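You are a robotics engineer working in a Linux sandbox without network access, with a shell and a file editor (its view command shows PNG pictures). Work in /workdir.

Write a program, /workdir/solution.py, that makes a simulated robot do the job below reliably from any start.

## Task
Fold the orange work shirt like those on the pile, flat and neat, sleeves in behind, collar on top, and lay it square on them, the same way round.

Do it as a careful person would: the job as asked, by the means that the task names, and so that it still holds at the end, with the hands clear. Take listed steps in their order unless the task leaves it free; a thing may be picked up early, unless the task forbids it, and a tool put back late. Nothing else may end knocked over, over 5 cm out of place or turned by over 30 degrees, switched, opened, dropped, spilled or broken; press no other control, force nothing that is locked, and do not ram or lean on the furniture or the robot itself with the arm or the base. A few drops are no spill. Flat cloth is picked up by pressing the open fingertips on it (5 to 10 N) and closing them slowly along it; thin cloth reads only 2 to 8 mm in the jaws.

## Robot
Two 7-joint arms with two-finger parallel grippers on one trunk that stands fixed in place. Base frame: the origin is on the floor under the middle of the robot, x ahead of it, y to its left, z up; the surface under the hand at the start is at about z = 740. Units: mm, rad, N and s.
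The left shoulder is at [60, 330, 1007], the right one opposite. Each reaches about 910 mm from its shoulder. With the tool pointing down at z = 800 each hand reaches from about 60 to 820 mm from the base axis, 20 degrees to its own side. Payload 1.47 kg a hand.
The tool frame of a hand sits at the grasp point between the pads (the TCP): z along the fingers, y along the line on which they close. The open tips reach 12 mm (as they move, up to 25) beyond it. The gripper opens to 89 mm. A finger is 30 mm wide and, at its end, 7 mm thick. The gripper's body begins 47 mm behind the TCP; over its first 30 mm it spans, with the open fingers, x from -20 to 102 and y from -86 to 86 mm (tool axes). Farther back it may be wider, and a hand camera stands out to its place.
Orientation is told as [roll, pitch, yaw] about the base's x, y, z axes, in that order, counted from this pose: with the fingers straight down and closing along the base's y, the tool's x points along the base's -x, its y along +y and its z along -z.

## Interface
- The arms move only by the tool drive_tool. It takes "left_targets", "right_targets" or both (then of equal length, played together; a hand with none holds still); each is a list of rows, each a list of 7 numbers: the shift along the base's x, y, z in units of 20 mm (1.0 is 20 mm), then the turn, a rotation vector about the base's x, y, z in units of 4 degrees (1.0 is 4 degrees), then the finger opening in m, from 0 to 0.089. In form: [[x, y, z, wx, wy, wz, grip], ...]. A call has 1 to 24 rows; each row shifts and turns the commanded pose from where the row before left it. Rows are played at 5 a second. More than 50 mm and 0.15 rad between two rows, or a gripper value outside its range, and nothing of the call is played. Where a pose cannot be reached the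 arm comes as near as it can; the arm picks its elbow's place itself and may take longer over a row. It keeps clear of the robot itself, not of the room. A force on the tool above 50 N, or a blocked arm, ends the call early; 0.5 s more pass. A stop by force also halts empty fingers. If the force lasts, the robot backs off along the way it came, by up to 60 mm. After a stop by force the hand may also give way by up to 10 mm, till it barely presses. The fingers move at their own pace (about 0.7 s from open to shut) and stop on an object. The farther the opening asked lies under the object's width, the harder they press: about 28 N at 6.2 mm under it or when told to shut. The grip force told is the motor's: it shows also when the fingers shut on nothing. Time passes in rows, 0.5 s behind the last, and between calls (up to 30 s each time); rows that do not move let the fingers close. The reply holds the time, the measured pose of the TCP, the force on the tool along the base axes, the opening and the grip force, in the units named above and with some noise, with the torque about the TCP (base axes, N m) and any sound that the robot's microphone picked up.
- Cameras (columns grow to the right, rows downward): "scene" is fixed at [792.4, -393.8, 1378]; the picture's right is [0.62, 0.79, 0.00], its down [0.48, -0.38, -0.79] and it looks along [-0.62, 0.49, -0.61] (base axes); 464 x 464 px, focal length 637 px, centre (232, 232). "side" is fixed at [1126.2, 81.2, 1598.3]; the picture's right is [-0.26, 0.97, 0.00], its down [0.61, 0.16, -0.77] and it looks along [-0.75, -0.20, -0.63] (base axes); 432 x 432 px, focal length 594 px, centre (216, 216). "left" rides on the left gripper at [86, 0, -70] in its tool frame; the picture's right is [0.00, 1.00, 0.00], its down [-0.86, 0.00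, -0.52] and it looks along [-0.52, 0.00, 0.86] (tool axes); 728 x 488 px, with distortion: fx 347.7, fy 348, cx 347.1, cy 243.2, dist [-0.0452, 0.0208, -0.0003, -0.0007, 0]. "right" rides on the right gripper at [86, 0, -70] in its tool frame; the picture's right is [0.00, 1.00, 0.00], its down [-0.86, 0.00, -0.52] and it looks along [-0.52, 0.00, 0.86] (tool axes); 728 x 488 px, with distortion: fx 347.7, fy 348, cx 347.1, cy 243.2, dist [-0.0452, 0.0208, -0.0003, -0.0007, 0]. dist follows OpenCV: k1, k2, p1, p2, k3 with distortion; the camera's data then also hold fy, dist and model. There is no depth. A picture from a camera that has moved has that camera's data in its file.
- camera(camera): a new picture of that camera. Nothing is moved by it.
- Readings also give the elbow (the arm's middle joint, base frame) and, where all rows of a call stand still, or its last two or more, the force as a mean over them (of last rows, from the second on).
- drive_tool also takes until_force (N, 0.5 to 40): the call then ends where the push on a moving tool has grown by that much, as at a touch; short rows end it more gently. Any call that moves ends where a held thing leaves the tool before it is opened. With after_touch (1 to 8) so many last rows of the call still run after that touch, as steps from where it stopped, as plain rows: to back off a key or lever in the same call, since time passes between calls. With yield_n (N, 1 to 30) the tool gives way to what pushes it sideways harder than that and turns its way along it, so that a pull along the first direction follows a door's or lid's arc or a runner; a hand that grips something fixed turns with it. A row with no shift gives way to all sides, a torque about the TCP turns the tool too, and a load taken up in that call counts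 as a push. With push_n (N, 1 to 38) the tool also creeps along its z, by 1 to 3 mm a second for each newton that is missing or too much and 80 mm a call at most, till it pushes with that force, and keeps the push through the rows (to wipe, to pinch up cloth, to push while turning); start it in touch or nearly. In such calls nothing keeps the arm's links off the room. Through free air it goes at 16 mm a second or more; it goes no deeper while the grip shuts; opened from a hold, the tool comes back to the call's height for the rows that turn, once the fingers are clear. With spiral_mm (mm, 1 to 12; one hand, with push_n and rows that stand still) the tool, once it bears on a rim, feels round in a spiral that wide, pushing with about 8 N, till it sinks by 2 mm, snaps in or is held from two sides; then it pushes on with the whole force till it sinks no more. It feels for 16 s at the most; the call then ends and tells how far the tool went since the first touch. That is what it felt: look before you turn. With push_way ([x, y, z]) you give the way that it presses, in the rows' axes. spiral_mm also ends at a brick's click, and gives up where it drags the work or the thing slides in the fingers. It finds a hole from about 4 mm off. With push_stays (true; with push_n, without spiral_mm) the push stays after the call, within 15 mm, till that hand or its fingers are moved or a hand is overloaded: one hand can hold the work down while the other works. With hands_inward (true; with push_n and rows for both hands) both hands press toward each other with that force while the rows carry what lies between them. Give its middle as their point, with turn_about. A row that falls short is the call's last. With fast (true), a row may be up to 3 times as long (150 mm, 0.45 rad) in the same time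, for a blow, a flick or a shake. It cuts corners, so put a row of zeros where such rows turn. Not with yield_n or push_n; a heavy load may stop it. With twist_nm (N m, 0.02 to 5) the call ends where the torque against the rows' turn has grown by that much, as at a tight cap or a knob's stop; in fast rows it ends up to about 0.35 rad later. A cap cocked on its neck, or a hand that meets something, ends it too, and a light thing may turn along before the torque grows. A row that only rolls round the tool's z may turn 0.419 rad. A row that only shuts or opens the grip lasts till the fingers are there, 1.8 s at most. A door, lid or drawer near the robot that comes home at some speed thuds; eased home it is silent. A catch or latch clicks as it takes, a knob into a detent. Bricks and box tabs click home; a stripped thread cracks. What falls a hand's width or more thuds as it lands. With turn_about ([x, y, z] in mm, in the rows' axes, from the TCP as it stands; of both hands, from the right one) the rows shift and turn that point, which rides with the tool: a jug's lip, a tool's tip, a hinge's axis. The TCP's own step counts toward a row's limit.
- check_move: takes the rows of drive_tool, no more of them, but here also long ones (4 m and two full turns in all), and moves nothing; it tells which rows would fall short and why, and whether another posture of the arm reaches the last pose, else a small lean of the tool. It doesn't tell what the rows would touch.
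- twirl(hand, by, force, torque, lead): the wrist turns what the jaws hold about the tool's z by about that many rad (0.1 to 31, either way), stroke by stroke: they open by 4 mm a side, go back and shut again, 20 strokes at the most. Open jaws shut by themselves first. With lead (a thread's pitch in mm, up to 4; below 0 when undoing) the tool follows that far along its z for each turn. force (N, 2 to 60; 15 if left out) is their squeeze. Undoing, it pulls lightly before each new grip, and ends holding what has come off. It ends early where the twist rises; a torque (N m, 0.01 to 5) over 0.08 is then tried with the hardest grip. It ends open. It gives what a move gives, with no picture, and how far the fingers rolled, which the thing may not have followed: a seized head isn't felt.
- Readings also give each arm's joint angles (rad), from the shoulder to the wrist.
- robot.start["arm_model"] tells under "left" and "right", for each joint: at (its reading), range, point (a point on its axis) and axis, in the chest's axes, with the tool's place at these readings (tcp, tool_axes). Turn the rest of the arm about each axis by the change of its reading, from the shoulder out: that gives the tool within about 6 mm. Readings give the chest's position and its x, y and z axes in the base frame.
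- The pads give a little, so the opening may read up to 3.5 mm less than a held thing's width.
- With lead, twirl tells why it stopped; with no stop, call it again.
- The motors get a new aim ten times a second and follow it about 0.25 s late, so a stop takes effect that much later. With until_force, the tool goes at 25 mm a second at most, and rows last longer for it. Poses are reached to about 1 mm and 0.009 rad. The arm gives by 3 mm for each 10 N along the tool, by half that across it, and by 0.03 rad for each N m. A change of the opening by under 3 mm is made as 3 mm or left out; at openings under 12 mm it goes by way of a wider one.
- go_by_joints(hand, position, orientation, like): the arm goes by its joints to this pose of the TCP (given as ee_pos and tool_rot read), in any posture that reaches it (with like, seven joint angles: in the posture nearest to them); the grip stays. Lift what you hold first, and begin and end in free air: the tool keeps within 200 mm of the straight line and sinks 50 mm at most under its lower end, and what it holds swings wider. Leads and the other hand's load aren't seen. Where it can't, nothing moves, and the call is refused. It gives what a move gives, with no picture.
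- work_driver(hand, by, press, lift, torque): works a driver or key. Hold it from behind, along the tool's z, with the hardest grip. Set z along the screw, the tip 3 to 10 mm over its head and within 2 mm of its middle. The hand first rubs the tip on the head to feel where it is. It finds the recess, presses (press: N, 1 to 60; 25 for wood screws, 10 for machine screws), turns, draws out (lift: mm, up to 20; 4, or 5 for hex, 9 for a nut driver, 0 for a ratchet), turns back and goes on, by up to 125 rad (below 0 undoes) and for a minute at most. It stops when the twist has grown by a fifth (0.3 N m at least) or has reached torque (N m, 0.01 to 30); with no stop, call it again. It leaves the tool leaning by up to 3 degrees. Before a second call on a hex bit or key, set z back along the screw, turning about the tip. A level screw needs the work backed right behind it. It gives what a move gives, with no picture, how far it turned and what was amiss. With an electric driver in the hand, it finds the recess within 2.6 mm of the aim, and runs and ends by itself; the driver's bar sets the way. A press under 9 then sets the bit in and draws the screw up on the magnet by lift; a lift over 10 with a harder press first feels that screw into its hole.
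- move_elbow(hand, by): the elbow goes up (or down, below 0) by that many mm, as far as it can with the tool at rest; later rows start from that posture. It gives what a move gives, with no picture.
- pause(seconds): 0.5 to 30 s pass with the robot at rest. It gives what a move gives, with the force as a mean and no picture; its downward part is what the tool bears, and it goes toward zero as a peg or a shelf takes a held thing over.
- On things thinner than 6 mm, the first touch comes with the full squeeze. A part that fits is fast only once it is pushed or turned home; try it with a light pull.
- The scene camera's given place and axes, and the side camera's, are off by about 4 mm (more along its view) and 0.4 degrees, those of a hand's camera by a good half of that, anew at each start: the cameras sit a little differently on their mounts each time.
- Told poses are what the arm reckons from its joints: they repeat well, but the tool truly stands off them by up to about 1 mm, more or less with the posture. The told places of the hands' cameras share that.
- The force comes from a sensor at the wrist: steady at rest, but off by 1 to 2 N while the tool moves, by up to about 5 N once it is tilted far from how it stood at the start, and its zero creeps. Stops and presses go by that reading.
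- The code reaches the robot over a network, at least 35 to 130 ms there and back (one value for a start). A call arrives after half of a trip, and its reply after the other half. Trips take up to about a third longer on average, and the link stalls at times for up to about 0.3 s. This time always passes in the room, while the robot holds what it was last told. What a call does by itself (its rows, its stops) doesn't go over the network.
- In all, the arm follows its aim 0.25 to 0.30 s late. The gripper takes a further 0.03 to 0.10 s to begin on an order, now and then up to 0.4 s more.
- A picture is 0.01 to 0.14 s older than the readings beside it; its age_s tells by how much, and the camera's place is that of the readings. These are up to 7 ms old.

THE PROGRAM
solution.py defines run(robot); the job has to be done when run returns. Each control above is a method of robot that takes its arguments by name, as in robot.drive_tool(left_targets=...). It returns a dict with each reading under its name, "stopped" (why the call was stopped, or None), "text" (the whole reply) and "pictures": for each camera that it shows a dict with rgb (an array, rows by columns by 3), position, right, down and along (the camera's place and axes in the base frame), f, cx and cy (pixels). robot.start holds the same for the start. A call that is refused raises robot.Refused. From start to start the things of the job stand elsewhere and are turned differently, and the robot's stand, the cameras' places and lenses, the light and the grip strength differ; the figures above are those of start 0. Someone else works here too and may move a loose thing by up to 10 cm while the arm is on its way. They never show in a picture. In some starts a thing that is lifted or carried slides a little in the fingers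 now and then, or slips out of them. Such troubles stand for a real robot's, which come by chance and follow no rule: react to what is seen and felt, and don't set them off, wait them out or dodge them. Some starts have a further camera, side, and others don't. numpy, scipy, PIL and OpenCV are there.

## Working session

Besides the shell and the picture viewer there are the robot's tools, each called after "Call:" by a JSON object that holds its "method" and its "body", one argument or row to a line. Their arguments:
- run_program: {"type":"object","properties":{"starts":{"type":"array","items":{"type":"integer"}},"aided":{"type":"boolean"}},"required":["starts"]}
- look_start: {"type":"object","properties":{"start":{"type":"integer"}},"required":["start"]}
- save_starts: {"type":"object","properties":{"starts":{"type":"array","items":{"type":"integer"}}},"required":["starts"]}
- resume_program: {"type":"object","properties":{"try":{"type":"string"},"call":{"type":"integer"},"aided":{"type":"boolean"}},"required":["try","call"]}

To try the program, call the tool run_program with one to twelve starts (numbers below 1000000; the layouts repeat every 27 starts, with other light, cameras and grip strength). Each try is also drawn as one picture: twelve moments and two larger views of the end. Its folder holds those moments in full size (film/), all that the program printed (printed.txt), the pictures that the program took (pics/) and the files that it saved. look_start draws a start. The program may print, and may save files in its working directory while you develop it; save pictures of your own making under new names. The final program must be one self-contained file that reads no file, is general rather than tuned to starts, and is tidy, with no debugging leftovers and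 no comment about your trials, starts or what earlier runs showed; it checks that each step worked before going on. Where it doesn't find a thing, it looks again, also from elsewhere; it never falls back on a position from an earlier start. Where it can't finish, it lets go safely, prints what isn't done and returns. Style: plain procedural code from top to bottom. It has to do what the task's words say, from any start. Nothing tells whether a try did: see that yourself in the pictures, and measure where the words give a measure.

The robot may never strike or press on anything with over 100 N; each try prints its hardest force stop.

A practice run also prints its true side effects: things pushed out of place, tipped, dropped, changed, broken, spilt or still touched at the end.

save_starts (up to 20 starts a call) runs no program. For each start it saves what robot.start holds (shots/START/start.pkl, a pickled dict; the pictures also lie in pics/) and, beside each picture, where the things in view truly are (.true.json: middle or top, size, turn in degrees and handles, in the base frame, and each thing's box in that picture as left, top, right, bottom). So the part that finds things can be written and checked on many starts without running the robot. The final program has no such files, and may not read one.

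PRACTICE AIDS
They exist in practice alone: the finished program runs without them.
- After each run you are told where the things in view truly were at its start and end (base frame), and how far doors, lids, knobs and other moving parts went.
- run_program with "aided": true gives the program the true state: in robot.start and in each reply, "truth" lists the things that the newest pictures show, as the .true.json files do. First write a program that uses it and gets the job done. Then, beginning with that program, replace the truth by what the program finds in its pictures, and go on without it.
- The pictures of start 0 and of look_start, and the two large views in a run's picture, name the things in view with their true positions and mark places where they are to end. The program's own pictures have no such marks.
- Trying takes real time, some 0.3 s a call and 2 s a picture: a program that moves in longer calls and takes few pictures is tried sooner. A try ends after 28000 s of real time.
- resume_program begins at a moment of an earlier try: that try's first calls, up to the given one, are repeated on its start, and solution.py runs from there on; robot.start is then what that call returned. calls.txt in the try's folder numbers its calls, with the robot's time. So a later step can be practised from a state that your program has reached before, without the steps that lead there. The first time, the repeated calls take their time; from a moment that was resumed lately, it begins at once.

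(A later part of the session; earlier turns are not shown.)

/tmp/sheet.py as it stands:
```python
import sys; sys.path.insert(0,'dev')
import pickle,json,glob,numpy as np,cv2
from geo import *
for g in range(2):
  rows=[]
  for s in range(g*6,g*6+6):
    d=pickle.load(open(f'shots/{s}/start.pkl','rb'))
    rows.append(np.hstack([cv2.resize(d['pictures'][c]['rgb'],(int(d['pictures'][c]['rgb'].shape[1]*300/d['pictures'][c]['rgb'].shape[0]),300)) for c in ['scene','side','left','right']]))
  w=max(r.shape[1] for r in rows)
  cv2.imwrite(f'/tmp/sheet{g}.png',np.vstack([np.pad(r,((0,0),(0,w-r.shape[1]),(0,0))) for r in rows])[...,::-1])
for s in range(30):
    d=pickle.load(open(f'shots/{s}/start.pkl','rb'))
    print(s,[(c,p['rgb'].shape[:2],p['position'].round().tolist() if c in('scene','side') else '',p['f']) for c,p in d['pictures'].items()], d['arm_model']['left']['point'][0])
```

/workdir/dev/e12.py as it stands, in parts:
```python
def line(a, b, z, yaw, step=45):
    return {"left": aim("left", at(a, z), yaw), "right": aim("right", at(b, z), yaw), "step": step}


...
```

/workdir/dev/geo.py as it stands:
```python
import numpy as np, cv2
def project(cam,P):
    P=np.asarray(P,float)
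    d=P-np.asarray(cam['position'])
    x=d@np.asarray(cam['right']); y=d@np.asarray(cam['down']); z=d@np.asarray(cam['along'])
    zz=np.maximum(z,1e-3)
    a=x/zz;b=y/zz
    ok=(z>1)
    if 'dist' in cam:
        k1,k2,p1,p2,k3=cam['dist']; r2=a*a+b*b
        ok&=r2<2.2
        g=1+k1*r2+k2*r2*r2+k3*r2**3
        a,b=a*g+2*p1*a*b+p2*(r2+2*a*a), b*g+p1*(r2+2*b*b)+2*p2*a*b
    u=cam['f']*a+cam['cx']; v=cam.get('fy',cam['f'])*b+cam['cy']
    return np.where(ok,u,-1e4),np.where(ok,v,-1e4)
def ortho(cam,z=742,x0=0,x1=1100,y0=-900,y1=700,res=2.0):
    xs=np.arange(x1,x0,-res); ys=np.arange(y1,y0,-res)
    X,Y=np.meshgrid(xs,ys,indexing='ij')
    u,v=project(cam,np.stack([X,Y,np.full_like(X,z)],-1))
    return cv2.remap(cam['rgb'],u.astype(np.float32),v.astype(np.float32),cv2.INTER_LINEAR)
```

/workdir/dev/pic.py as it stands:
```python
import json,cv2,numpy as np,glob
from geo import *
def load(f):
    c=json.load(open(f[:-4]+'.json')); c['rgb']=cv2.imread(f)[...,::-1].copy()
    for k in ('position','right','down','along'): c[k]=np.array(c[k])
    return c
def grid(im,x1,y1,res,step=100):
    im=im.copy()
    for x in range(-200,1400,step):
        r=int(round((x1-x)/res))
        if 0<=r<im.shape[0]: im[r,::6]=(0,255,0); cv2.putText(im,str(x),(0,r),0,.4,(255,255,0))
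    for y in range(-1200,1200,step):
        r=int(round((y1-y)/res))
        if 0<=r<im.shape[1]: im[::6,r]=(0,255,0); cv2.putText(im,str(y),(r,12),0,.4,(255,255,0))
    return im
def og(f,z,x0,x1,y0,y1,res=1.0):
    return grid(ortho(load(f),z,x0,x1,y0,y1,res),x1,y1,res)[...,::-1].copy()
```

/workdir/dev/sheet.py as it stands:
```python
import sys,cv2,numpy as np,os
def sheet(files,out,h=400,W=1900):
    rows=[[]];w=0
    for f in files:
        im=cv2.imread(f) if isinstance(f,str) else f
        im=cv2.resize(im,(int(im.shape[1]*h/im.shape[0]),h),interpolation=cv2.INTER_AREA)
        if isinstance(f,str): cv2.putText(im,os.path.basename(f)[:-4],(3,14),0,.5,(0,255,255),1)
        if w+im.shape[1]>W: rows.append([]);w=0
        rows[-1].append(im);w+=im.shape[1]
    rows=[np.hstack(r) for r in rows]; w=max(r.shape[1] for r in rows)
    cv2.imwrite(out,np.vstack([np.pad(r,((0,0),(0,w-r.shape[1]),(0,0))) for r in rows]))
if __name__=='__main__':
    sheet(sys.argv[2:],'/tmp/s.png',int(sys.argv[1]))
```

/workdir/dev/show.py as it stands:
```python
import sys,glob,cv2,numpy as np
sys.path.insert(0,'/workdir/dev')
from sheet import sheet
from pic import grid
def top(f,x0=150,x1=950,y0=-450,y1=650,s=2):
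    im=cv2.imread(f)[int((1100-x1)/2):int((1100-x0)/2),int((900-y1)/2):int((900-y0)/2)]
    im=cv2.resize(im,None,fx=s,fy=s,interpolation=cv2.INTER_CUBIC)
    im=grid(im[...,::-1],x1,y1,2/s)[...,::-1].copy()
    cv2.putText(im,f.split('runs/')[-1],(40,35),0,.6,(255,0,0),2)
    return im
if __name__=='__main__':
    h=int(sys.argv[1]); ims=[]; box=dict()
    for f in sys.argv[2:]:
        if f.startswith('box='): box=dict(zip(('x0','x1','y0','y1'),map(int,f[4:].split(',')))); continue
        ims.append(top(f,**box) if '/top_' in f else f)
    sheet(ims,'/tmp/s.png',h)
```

Call:
{"method": "resume_program", "body": {
  "try": "030_start4",
  "call": 52,
  "aided": true
}}

```text
start 4: the program ran to its end; ended at 146 s after 18 calls; force stops 0; side effects: wear pile was pushed out of place; picture: runs/031_start4/film.png
truly, at the start (base frame, mm): orange work shirt middle [457.0, -75.0, 759.0], its own corners (two of the hem, then the upper outer ends) [[415.0, 172.0, 742.0], [343.0, -269.0, 745.0], [515.0, -265.0, 741.0], [507.0, 119.0, 741.0]], the middle of its top edge [559.0, -112.0, 742.0], 37% lying open; folded orange work shirt middle [439.0, -601.0, 789.0], turned -85.0 degrees; folded orange work shirt middle [449.0, -588.0, 769.0], turned -84.0 degrees; folded orange work shirt middle [445.0, -598.0, 749.0], turned -87.0 degrees
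truly, at the end (base frame, mm): orange work shirt middle [493.0, -231.0, 811.0], its own corners (two of the hem, then the upper outer ends) [[635.0, -188.0, 800.0], [617.0, -240.0, 803.0], [569.0, -151.0, 800.0], [553.0, -271.0, 812.0]], the middle of its top edge [669.0, -231.0, 800.0], 27% lying open; folded orange work shirt middle [489.0, -230.0, 789.0], turned -92.0 degrees
#1 d9 t=107.8/614 r[678, 73, 767] F[0.5, -0.2, 1.3] w60.5 
#2 d1 t=108.7/627 r[679, 74, 789] F[-0.1, 0.1, 0.1] w60.5 
#3 d1 t=109.6/639 r[679, 87, 789] F[0.3, 0.1, 0.1] w60.5 
   truth own [[749, 63, 742], [319, 81, 742], [338, 231, 747], [733, 176, 745]] neck [554.0, 33.0, 742.0] top 785.0 corners [[759, 60, 748], [765, 365, 752], [331, 344, 751], [319, 81, 742]]
   truth pile [489.0, -230.0, 789.0] -2.0
#5 d1 t=110.7/655 r[679, 88, 782] F[0.2, -0.2, -0.1] w60.5 
#6 d13 t=120.1/770 r[681, 89, 772] F[-0.2, -0.7, 9.0] w8.4 
#7 d3 t=121.5/786 l[665, 344, 845] F[0.4, -0.3, -0.3] w6.3 r[659, 87, 842] F[-0.1, -0.2, -0.4] w8.0 
#8 d1 t=122.3/793 l[666, 342, 850] F[-0.1, -0.4, -0.3] w6.3 r[661, 89, 852] F[-0.5, 0.2, -0.6] w8.0 
   truth own [[658, 64, 752], [325, 78, 742], [343, 228, 747], [665, 178, 778]] neck [564.0, 34.0, 754.0] top 854.0 corners [[667, 45, 847], [709, 359, 753], [337, 341, 752], [325, 78, 742]]
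#10 d21 t=127.4/839 l[360, 42, 1317] F[1.0, 0.0, -0.4] w6.1 r[596, 26, 1312] F[-0.1, 0.7, -0.7] w7.6 
#11 d2 t=128.5/846 l[354, 42, 1317] F[1.4, -0.1, -0.9] w6.1 r[602, 27, 1312] F[-0.5, 0.4, -0.5] w7.6 
   truth own [[652, 35, 1231], [647, 58, 933], [580, 2, 828], [567, 57, 1126]] neck [680.0, 11.0, 1191.0] top 1333.0 corners [[710, 18, 1118], [353, 82, 1222], [384, -20, 962], [691, -2, 1124]]
   view 1 791.0
#13 d24 t=134.9/913 l[339, -249, 985] F[0.2, 0.2, -0.6] w6.1 r[599, -270, 992] F[-0.2, 0.1, -0.6] w7.6 
#14 d8 t=138.8/964 l[340, -105, 840] F[0.1, -0.2, -0.1] w7.1 r[599, -116, 840] F[0.2, -0.9, 1.0] w8.0 
#15 d4 t=140.8/983 l[340, -105, 949] F[-0.2, -0.7, -0.3] w32.3 r[598, -115, 950] F[0.1, 0.1, 0.4] w31.9 
#16 d12 t=144.0/986 l[437, 300, 1222] F[0.1, 0.1, 0.0] w32.3 
#17 d8 t=146.3/988 r[434, -234, 1222] F[1.1, 0.7, 0.5] w88.8 
   truth own [[635, -188, 800], [617, -240, 803], [569, -151, 800], [553, -271, 812]] neck [669.0, -231.0, 800.0] top 846.0 corners [[673, -360, 814], [645, -90, 815], [327, -112, 812], [341, -345, 831]]
   view 2 809.0
   find_pile -> [[498, -227], -0.6, [363, 285], 'mask']
```

```bash
cd /workdir && ls runs/031_start4 runs/031_start4/pics | tail -30; python3 dev/show.py 470 box=280,780,-450,0 runs/031_start4/top_02.png runs/030_start9/top_12.png runs/030_start11/top_12.png runs/030_start12/top_12.png
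```

```text
runs/031_start4:
calls.txt
film
film.png
pics
printed.txt
solution.py
top_01.png
top_02.png

runs/031_start4/pics:
072_right.json
072_right.png
079_scene.json
079_scene.png
082_right.json
082_right.png
090_right.json
090_right.png
```

View /tmp/s.png

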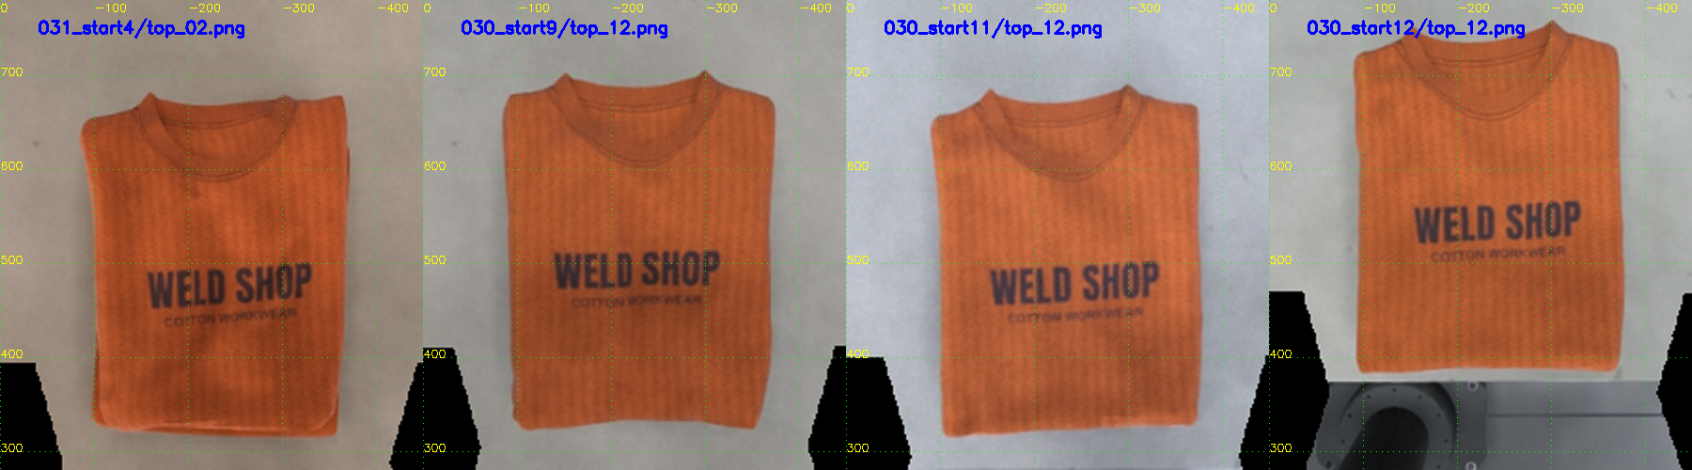

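View /workdir/runs/031_start4/film.png

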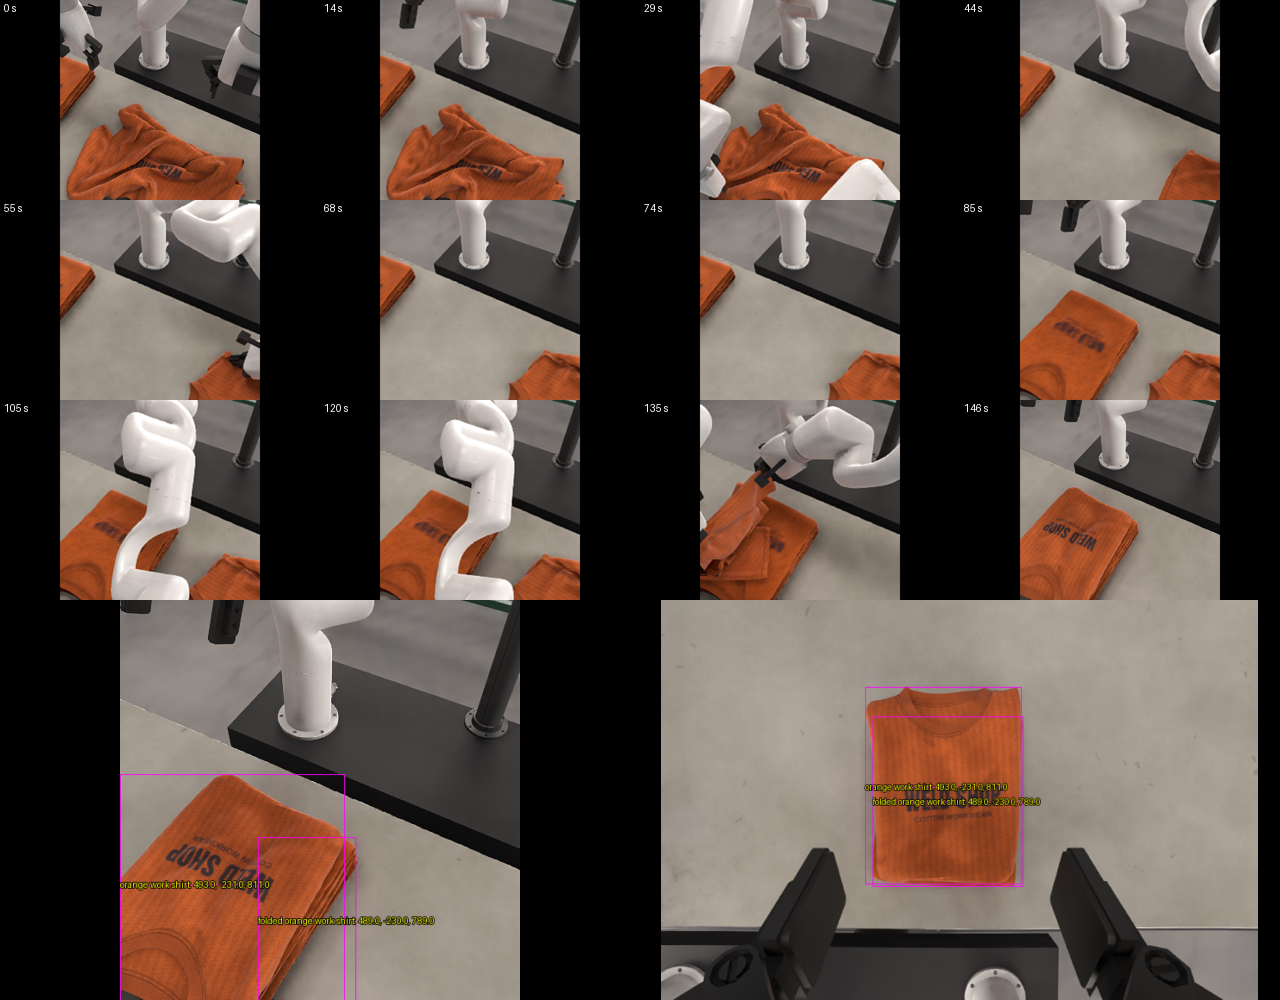

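```bash
cd /workdir && cat > dev/tab.py <<'E'
import sys,re,ast,numpy as np
for d in sys.argv[1:]:
    try: L=open(d+'/log.txt').read().splitlines()
    except: L=open(d+'/printed.txt').read().splitlines()
    idx=[i for i,l in enumerate(L) if 'measure_folded' in l or (d.endswith('031_start4') and 'find_pile' in l)]
    if not idx: print(d,'no fold'); continue
    i=idx[0]
    own=[l for l in L[:i] if 'truth own' in l]; pile=[l for l in L[:i] if 'truth pile' in l]
    if not own: print(d,L[i].strip()); continue
    m=re.match(r'\s*truth own (\[\[.*?\]\]) neck (\[.*?\]) top (\S+) corners (\[\[.*\]\])',own[-1])
    o,n,c=(np.array(ast.literal_eval(m.group(k)),float) for k in (1,2,4))
    m2=re.match(r'\s*truth pile (\[.*?\]) (\S+)',pile[-1]); p=np.array(ast.literal_eval(m2.group(1))); t=np.radians(float(m2.group(2)))
    R=np.array([[np.cos(t),np.sin(t)],[-np.sin(t),np.cos(t)]])
    loc=lambda a:((a[...,:2]-p[:2])@R.T).round().astype(int).tolist()
    cs=sorted(loc(c),key=lambda q:(q[0]>0,q[1]))
    print(d[5:],'corners nr,nl,fr,fl',cs,'neck',loc(n),'hem',loc(o)[:2],'top',m.group(3),L[i].split('->')[1])
E
python3 dev/tab.py runs/030_* runs/031_start4; grep -h measure_half runs/030_*/log.txt; for d in runs/030_*; do grep -A3 "view 10" $d/log.txt | tail -1;  grep -A4 "view 10" $d/log.txt | tail -1; done; cat shots/4/*scene.true.json 2>/dev/null | head -60
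```

```text
030_start11 corners nr,nl,fr,fl [[-159, -139], [-186, 124], [173, -134], [151, 142]] neck [174, 13] hem [[114, 18], [132, -43]] top 838.0  [[6, 2, 12, 4], 8.0, 144.0]
030_start12 corners nr,nl,fr,fl [[-178, -133], [-182, 127], [164, -139], [144, 141]] neck [171, 7] hem [[121, 24], [113, -20]] top 832.0  [[4, 4, 14, 0], 7.5, 147.0]
030_start13 corners nr,nl,fr,fl [[-163, -121], [-168, 140], [164, -139], [147, 139]] neck [174, 9] hem [[94, 11], [69, -20]] top 845.0  [[1, -3, 16, 1], 5.0, 145.9]
030_start14 corners nr,nl,fr,fl [[-161, -131], [-170, 131], [178, -135], [151, 154]] neck [182, 13] hem [[128, 23], [143, -36]] top 833.0  [[-2, -3, 17, 11], 4.2, 147.1]
030_start15 corners nr,nl,fr,fl [[-177, -133], [-184, 130], [168, -132], [148, 148]] neck [172, 5] hem [[115, 38], [106, -17]] top 834.0  [[9, 1, 12, 7], -0.4, 143.0]
030_start18 corners nr,nl,fr,fl [[-158, -137], [-184, 119], [186, -134], [162, 140]] neck [186, 15] hem [[96, -4], [118, -45]] top 833.0  [[5, 5, 14, 0], 14.5, 146.2]
runs/030_start4 no fold
030_start9 corners nr,nl,fr,fl [[-171, -119], [-176, 123], [169, -136], [159, 142]] neck [178, 11] hem [[116, 31], [105, -39]] top 841.0  [[9, 0, 20, 5], 5.8, 147.9]
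031_start4 corners nr,nl,fr,fl [[-144, -120], [-166, 112], [188, -123], [151, 145]] neck [180, 5] hem [[144, 47], [128, -6]] top 846.0  [[498, -227], -0.6, [363, 285], 'mask']
   measure_half -> [{'left': [688, 347], 'right': [674, 88]}, [362, 172], [358, 320], 327.9]
   measure_half -> [{'left': [689, 346], 'right': [674, 87]}, [362, 173], [358, 320], 327.4]
   measure_half -> [{'left': [692, 340], 'right': [672, 72]}, [353, 174], [354, 319], 319.5]
   measure_half -> [{'left': [692, 340], 'right': [673, 72]}, [352, 174], [354, 320], 319.7]
   measure_half -> [{'left': [691, 340], 'right': [669, 75]}, [355, 174], [354, 322], 323.6]
   measure_half -> [{'left': [691, 340], 'right': [669, 76]}, [356, 174], [355, 322], 323.2]
   measure_half -> [{'left': [685, 338], 'right': [667, 78]}, [361, 179], [354, 331], 325.1]
   measure_half -> [{'left': [685, 338], 'right': [667, 78]}, [361, 179], [354, 330], 325.1]
   measure_half -> [{'left': [678, 351], 'right': [665, 97]}, [367, 170], [364, 317], 332.2]
   measure_half -> [{'left': [678, 351], 'right': [665, 98]}, [367, 170], [364, 317], 332.5]
   measure_half -> [{'left': [689, 351], 'right': [666, 100]}, [370, 187], [366, 335], 339.5]
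   measure_half -> [{'left': [691, 351], 'right': [665, 100]}, [370, 189], [366, 336], 339.6]
   measure_half -> [{'left': [685, 344], 'right': [678, 81]}, [358, 162], [356, 308], 325.4]
   measure_half -> [{'left': [685, 343], 'right': [678, 80]}, [357, 163], [356, 310], 324.4]
   measure_half -> [{'left': [635, 348], 'right': [690, 84]}, [357, 108], [351, 252], 329.3]
   measure_half -> [{'left': [677, 342], 'right': [664, 83]}, [362, 172], [352, 323], 328.9]
   measure_half -> [{'left': [675, 343], 'right': [666, 85]}, [363, 169], [353, 320], 329.8]
#47 d13 t=93.2/610 l[690, 346, 770] F[-0.9, -0.3, 7.4] w6.8 r[675, 83, 771] F[0.3, 1.0, 7.3] w6.5 
#48 d3 t=94.6/634 l[669, 346, 846] F[-0.3, -0.1, -0.3] w6.8 r[654, 81, 844] F[-0.6, 0.3, -0.5] w6.5 
#48 d13 t=94.8/678 l[693, 340, 770] F[-0.2, -0.9, 6.4] w7.6 r[673, 69, 771] F[-0.6, 0.8, 7.5] w6.5 
#49 d3 t=96.2/704 l[672, 340, 846] F[0.0, -0.2, -0.2] w7.3 r[652, 68, 845] F[0.4, 0.5, 0.2] w5.9 
#48 d13 t=96.3/688 l[692, 339, 770] F[-0.9, 0.0, 6.9] w6.6 r[670, 73, 770] F[-0.4, -0.1, 7.1] w5.5 
#49 d3 t=97.7/712 l[672, 340, 844] F[-0.2, -0.1, -0.7] w6.6 r[648, 71, 843] F[-0.1, 0.3, -0.5] w5.1 
#51 d13 t=100.0/663 l[686, 338, 770] F[0.0, -0.9, 7.1] w6.3 r[667, 75, 772] F[-0.4, 0.9, 7.4] w6.9 
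#52 d3 t=101.3/692 l[665, 338, 845] F[-0.1, -0.3, 0.0] w6.0 r[646, 75, 846] F[0.0, 0.3, -0.4] w6.9 
#49 d13 t=89.2/591 l[679, 351, 769] F[-1.4, -0.9, 7.4] w7.2 r[665, 93, 771] F[0.0, 0.4, 6.4] w6.4 
#50 d3 t=90.4/606 l[659, 352, 845] F[-0.1, -0.2, -0.2] w6.7 r[644, 92, 845] F[-0.5, -0.6, -0.4] w6.4 
#49 d13 t=93.4/607 l[690, 350, 767] F[-0.4, -0.2, 7.3] w7.6 r[666, 96, 771] F[0.5, 0.8, 7.0] w6.3 
#50 d3 t=94.5/627 l[669, 351, 843] F[0.1, -0.3, -0.2] w7.3 r[644, 95, 844] F[0.1, 0.2, -0.4] w5.9 
#52 d13 t=105.1/833 l[687, 342, 770] F[-0.4, -0.3, 7.4] w7.1 r[680, 75, 772] F[-0.4, -0.6, 6.9] w3.6 
#53 d3 t=106.9/863 l[666, 343, 845] F[0.0, -0.5, -0.4] w4.4 r[659, 74, 845] F[0.3, 0.4, -0.2] w3.6 
#52 d13 t=100.5/718 l[676, 342, 769] F[0.0, -0.5, 6.9] w6.1 r[666, 82, 771] F[-0.8, 0.5, 7.2] w6.7 
#53 d3 t=101.7/743 l[655, 343, 843] F[0.1, -0.2, -0.5] w6.1 r[645, 81, 846] F[-0.2, 0.3, -0.7] w6.7 
```

```bash
cd /workdir && cat > dev/fin.py <<'E'
import sys,re,ast,glob,cv2,numpy as np
sys.path.insert(0,'/workdir/dev')
from sheet import sheet
def final(d):
    L=open(d+'/log.txt').read().splitlines()
    i=[k for k,l in enumerate(L) if 'measure_folded' in l]
    if not i: return None
    i=i[0]
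    v=[int(l.split()[1]) for l in L[:i] if l.strip().startswith('view')][-1]
    fp=[l for l in L[:i] if 'find_pile ->' in l]
    # last bare pile
    k=[j for j,l in enumerate(L[:i]) if l.strip().startswith('view') and l.split()[2]=='791.0' and 'find_pile' in L[j+1]][-1]
    c,t,sz,_=ast.literal_eval(L[k+1].split('->')[1])
    im=cv2.imread(d+'/top_%02d.png'%v)
    S=1.15
    a,b=np.meshgrid(np.arange(215,-215,-1/S),np.arange(175,-175,-1/S),indexing='ij')
    T=np.radians(t)
    x=c[0]+a*np.cos(T)-b*np.sin(T); y=c[1]+a*np.sin(T)+b*np.cos(T)
    o=cv2.remap(im,((900-y)/2).astype(np.float32),((1100-x)/2).astype(np.float32),cv2.INTER_CUBIC)
    P=lambda a,b:(int((175-b)*S),int((215-a)*S))
    for sa in (-1,1):
        for q in np.arange(-sz[1]/2,sz[1]/2,10): cv2.circle(o,P(sa*sz[0]/2,q),1,(255,0,0),-1)
        for q in np.arange(-sz[0]/2,sz[0]/2,10): cv2.circle(o,P(q,sa*sz[1]/2),1,(255,0,0),-1)
    cv2.line(o,P(215,0),P(150,0),(255,0,0),1)
    cv2.putText(o,d.split('/')[-1],(5,15),0,.5,(255,0,0),1)
    return o
ims=[i for i in map(final,sys.argv[1:]) if i is not None]
while len(ims)%4: ims.append(np.zeros_like(ims[0]))
cv2.imwrite('/tmp/s.png',np.vstack([np.hstack(ims[k:k+4]) for k in range(0,len(ims),4)]))
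E
python3 dev/fin.py runs/030_*
```

```text
(no output)
```

View /tmp/s.png

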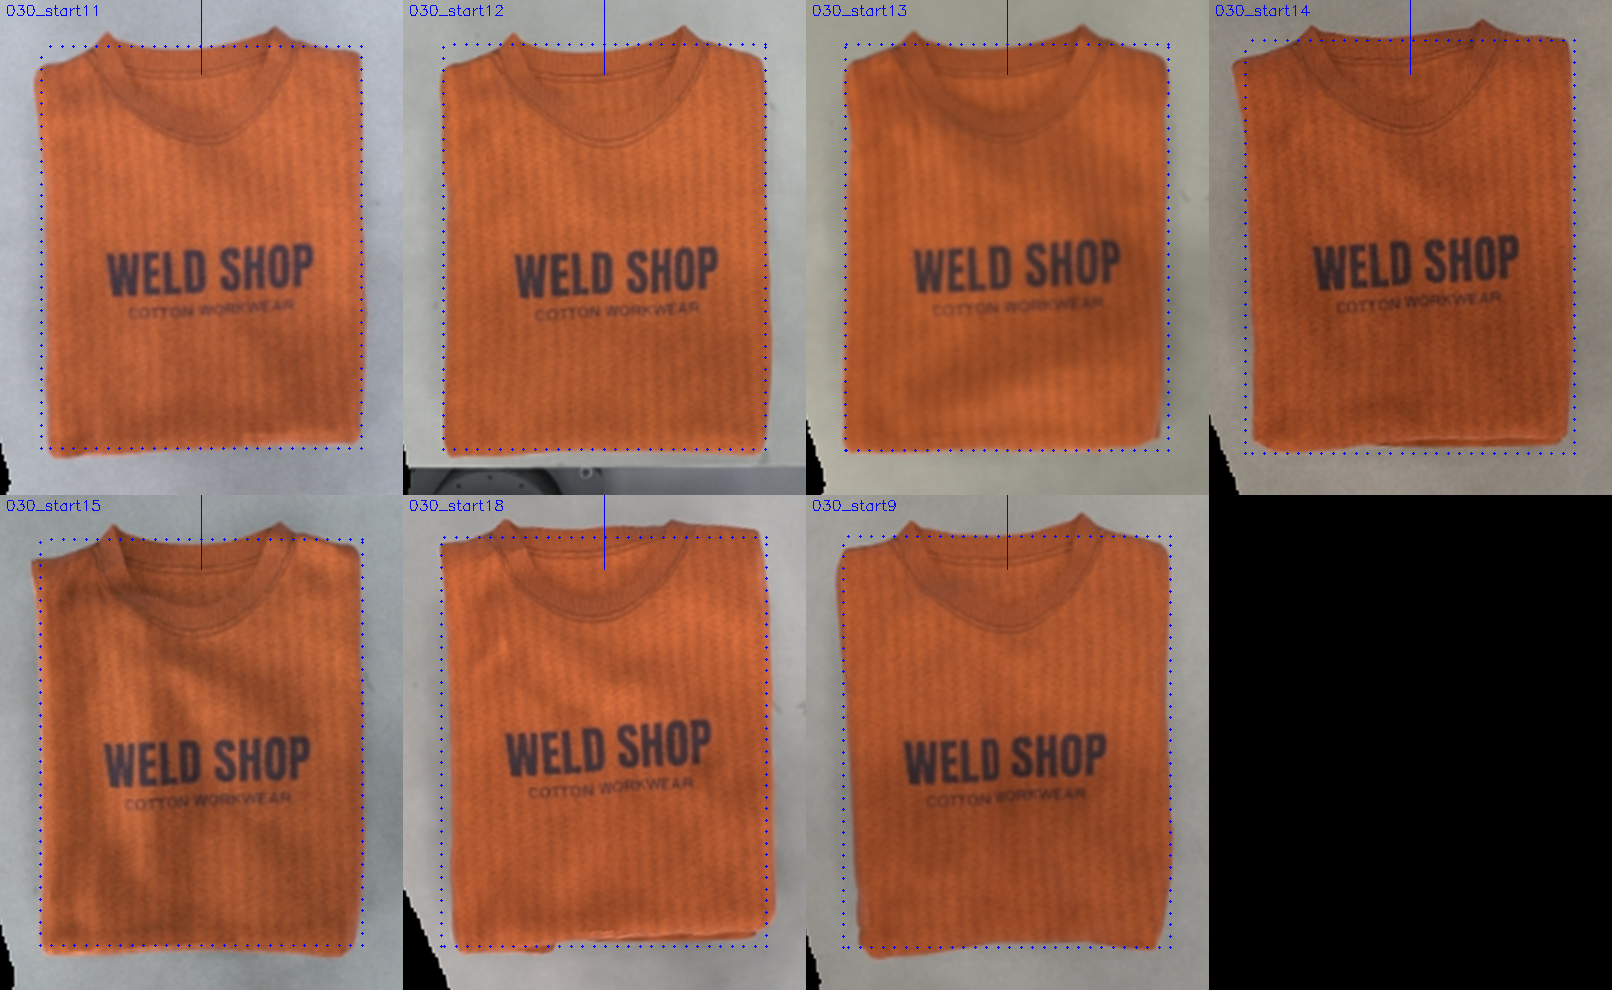

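```bash
cd /workdir && python3 dev/show.py 420 box=200,900,-600,200 runs/030_start9/top_11.png runs/030_start12/top_11.png runs/030_start18/top_11.png; cp /tmp/s.png /tmp/s1.png; ls runs/030_start9/pics | tail -12; python3 - <<'E'
import sys; sys.path.insert(0,'/workdir/dev')
from sheet import sheet
sheet(['runs/031_start4/pics/082_right.png','runs/031_start4/pics/079_scene.png'],'/tmp/s2.png',480)
E
```

```text
063_left.json
063_left.png
064_right.json
064_right.png
072_right.json
072_right.png
081_right.json
081_right.png
083_right.json
083_right.png
097_right.json
097_right.png
```

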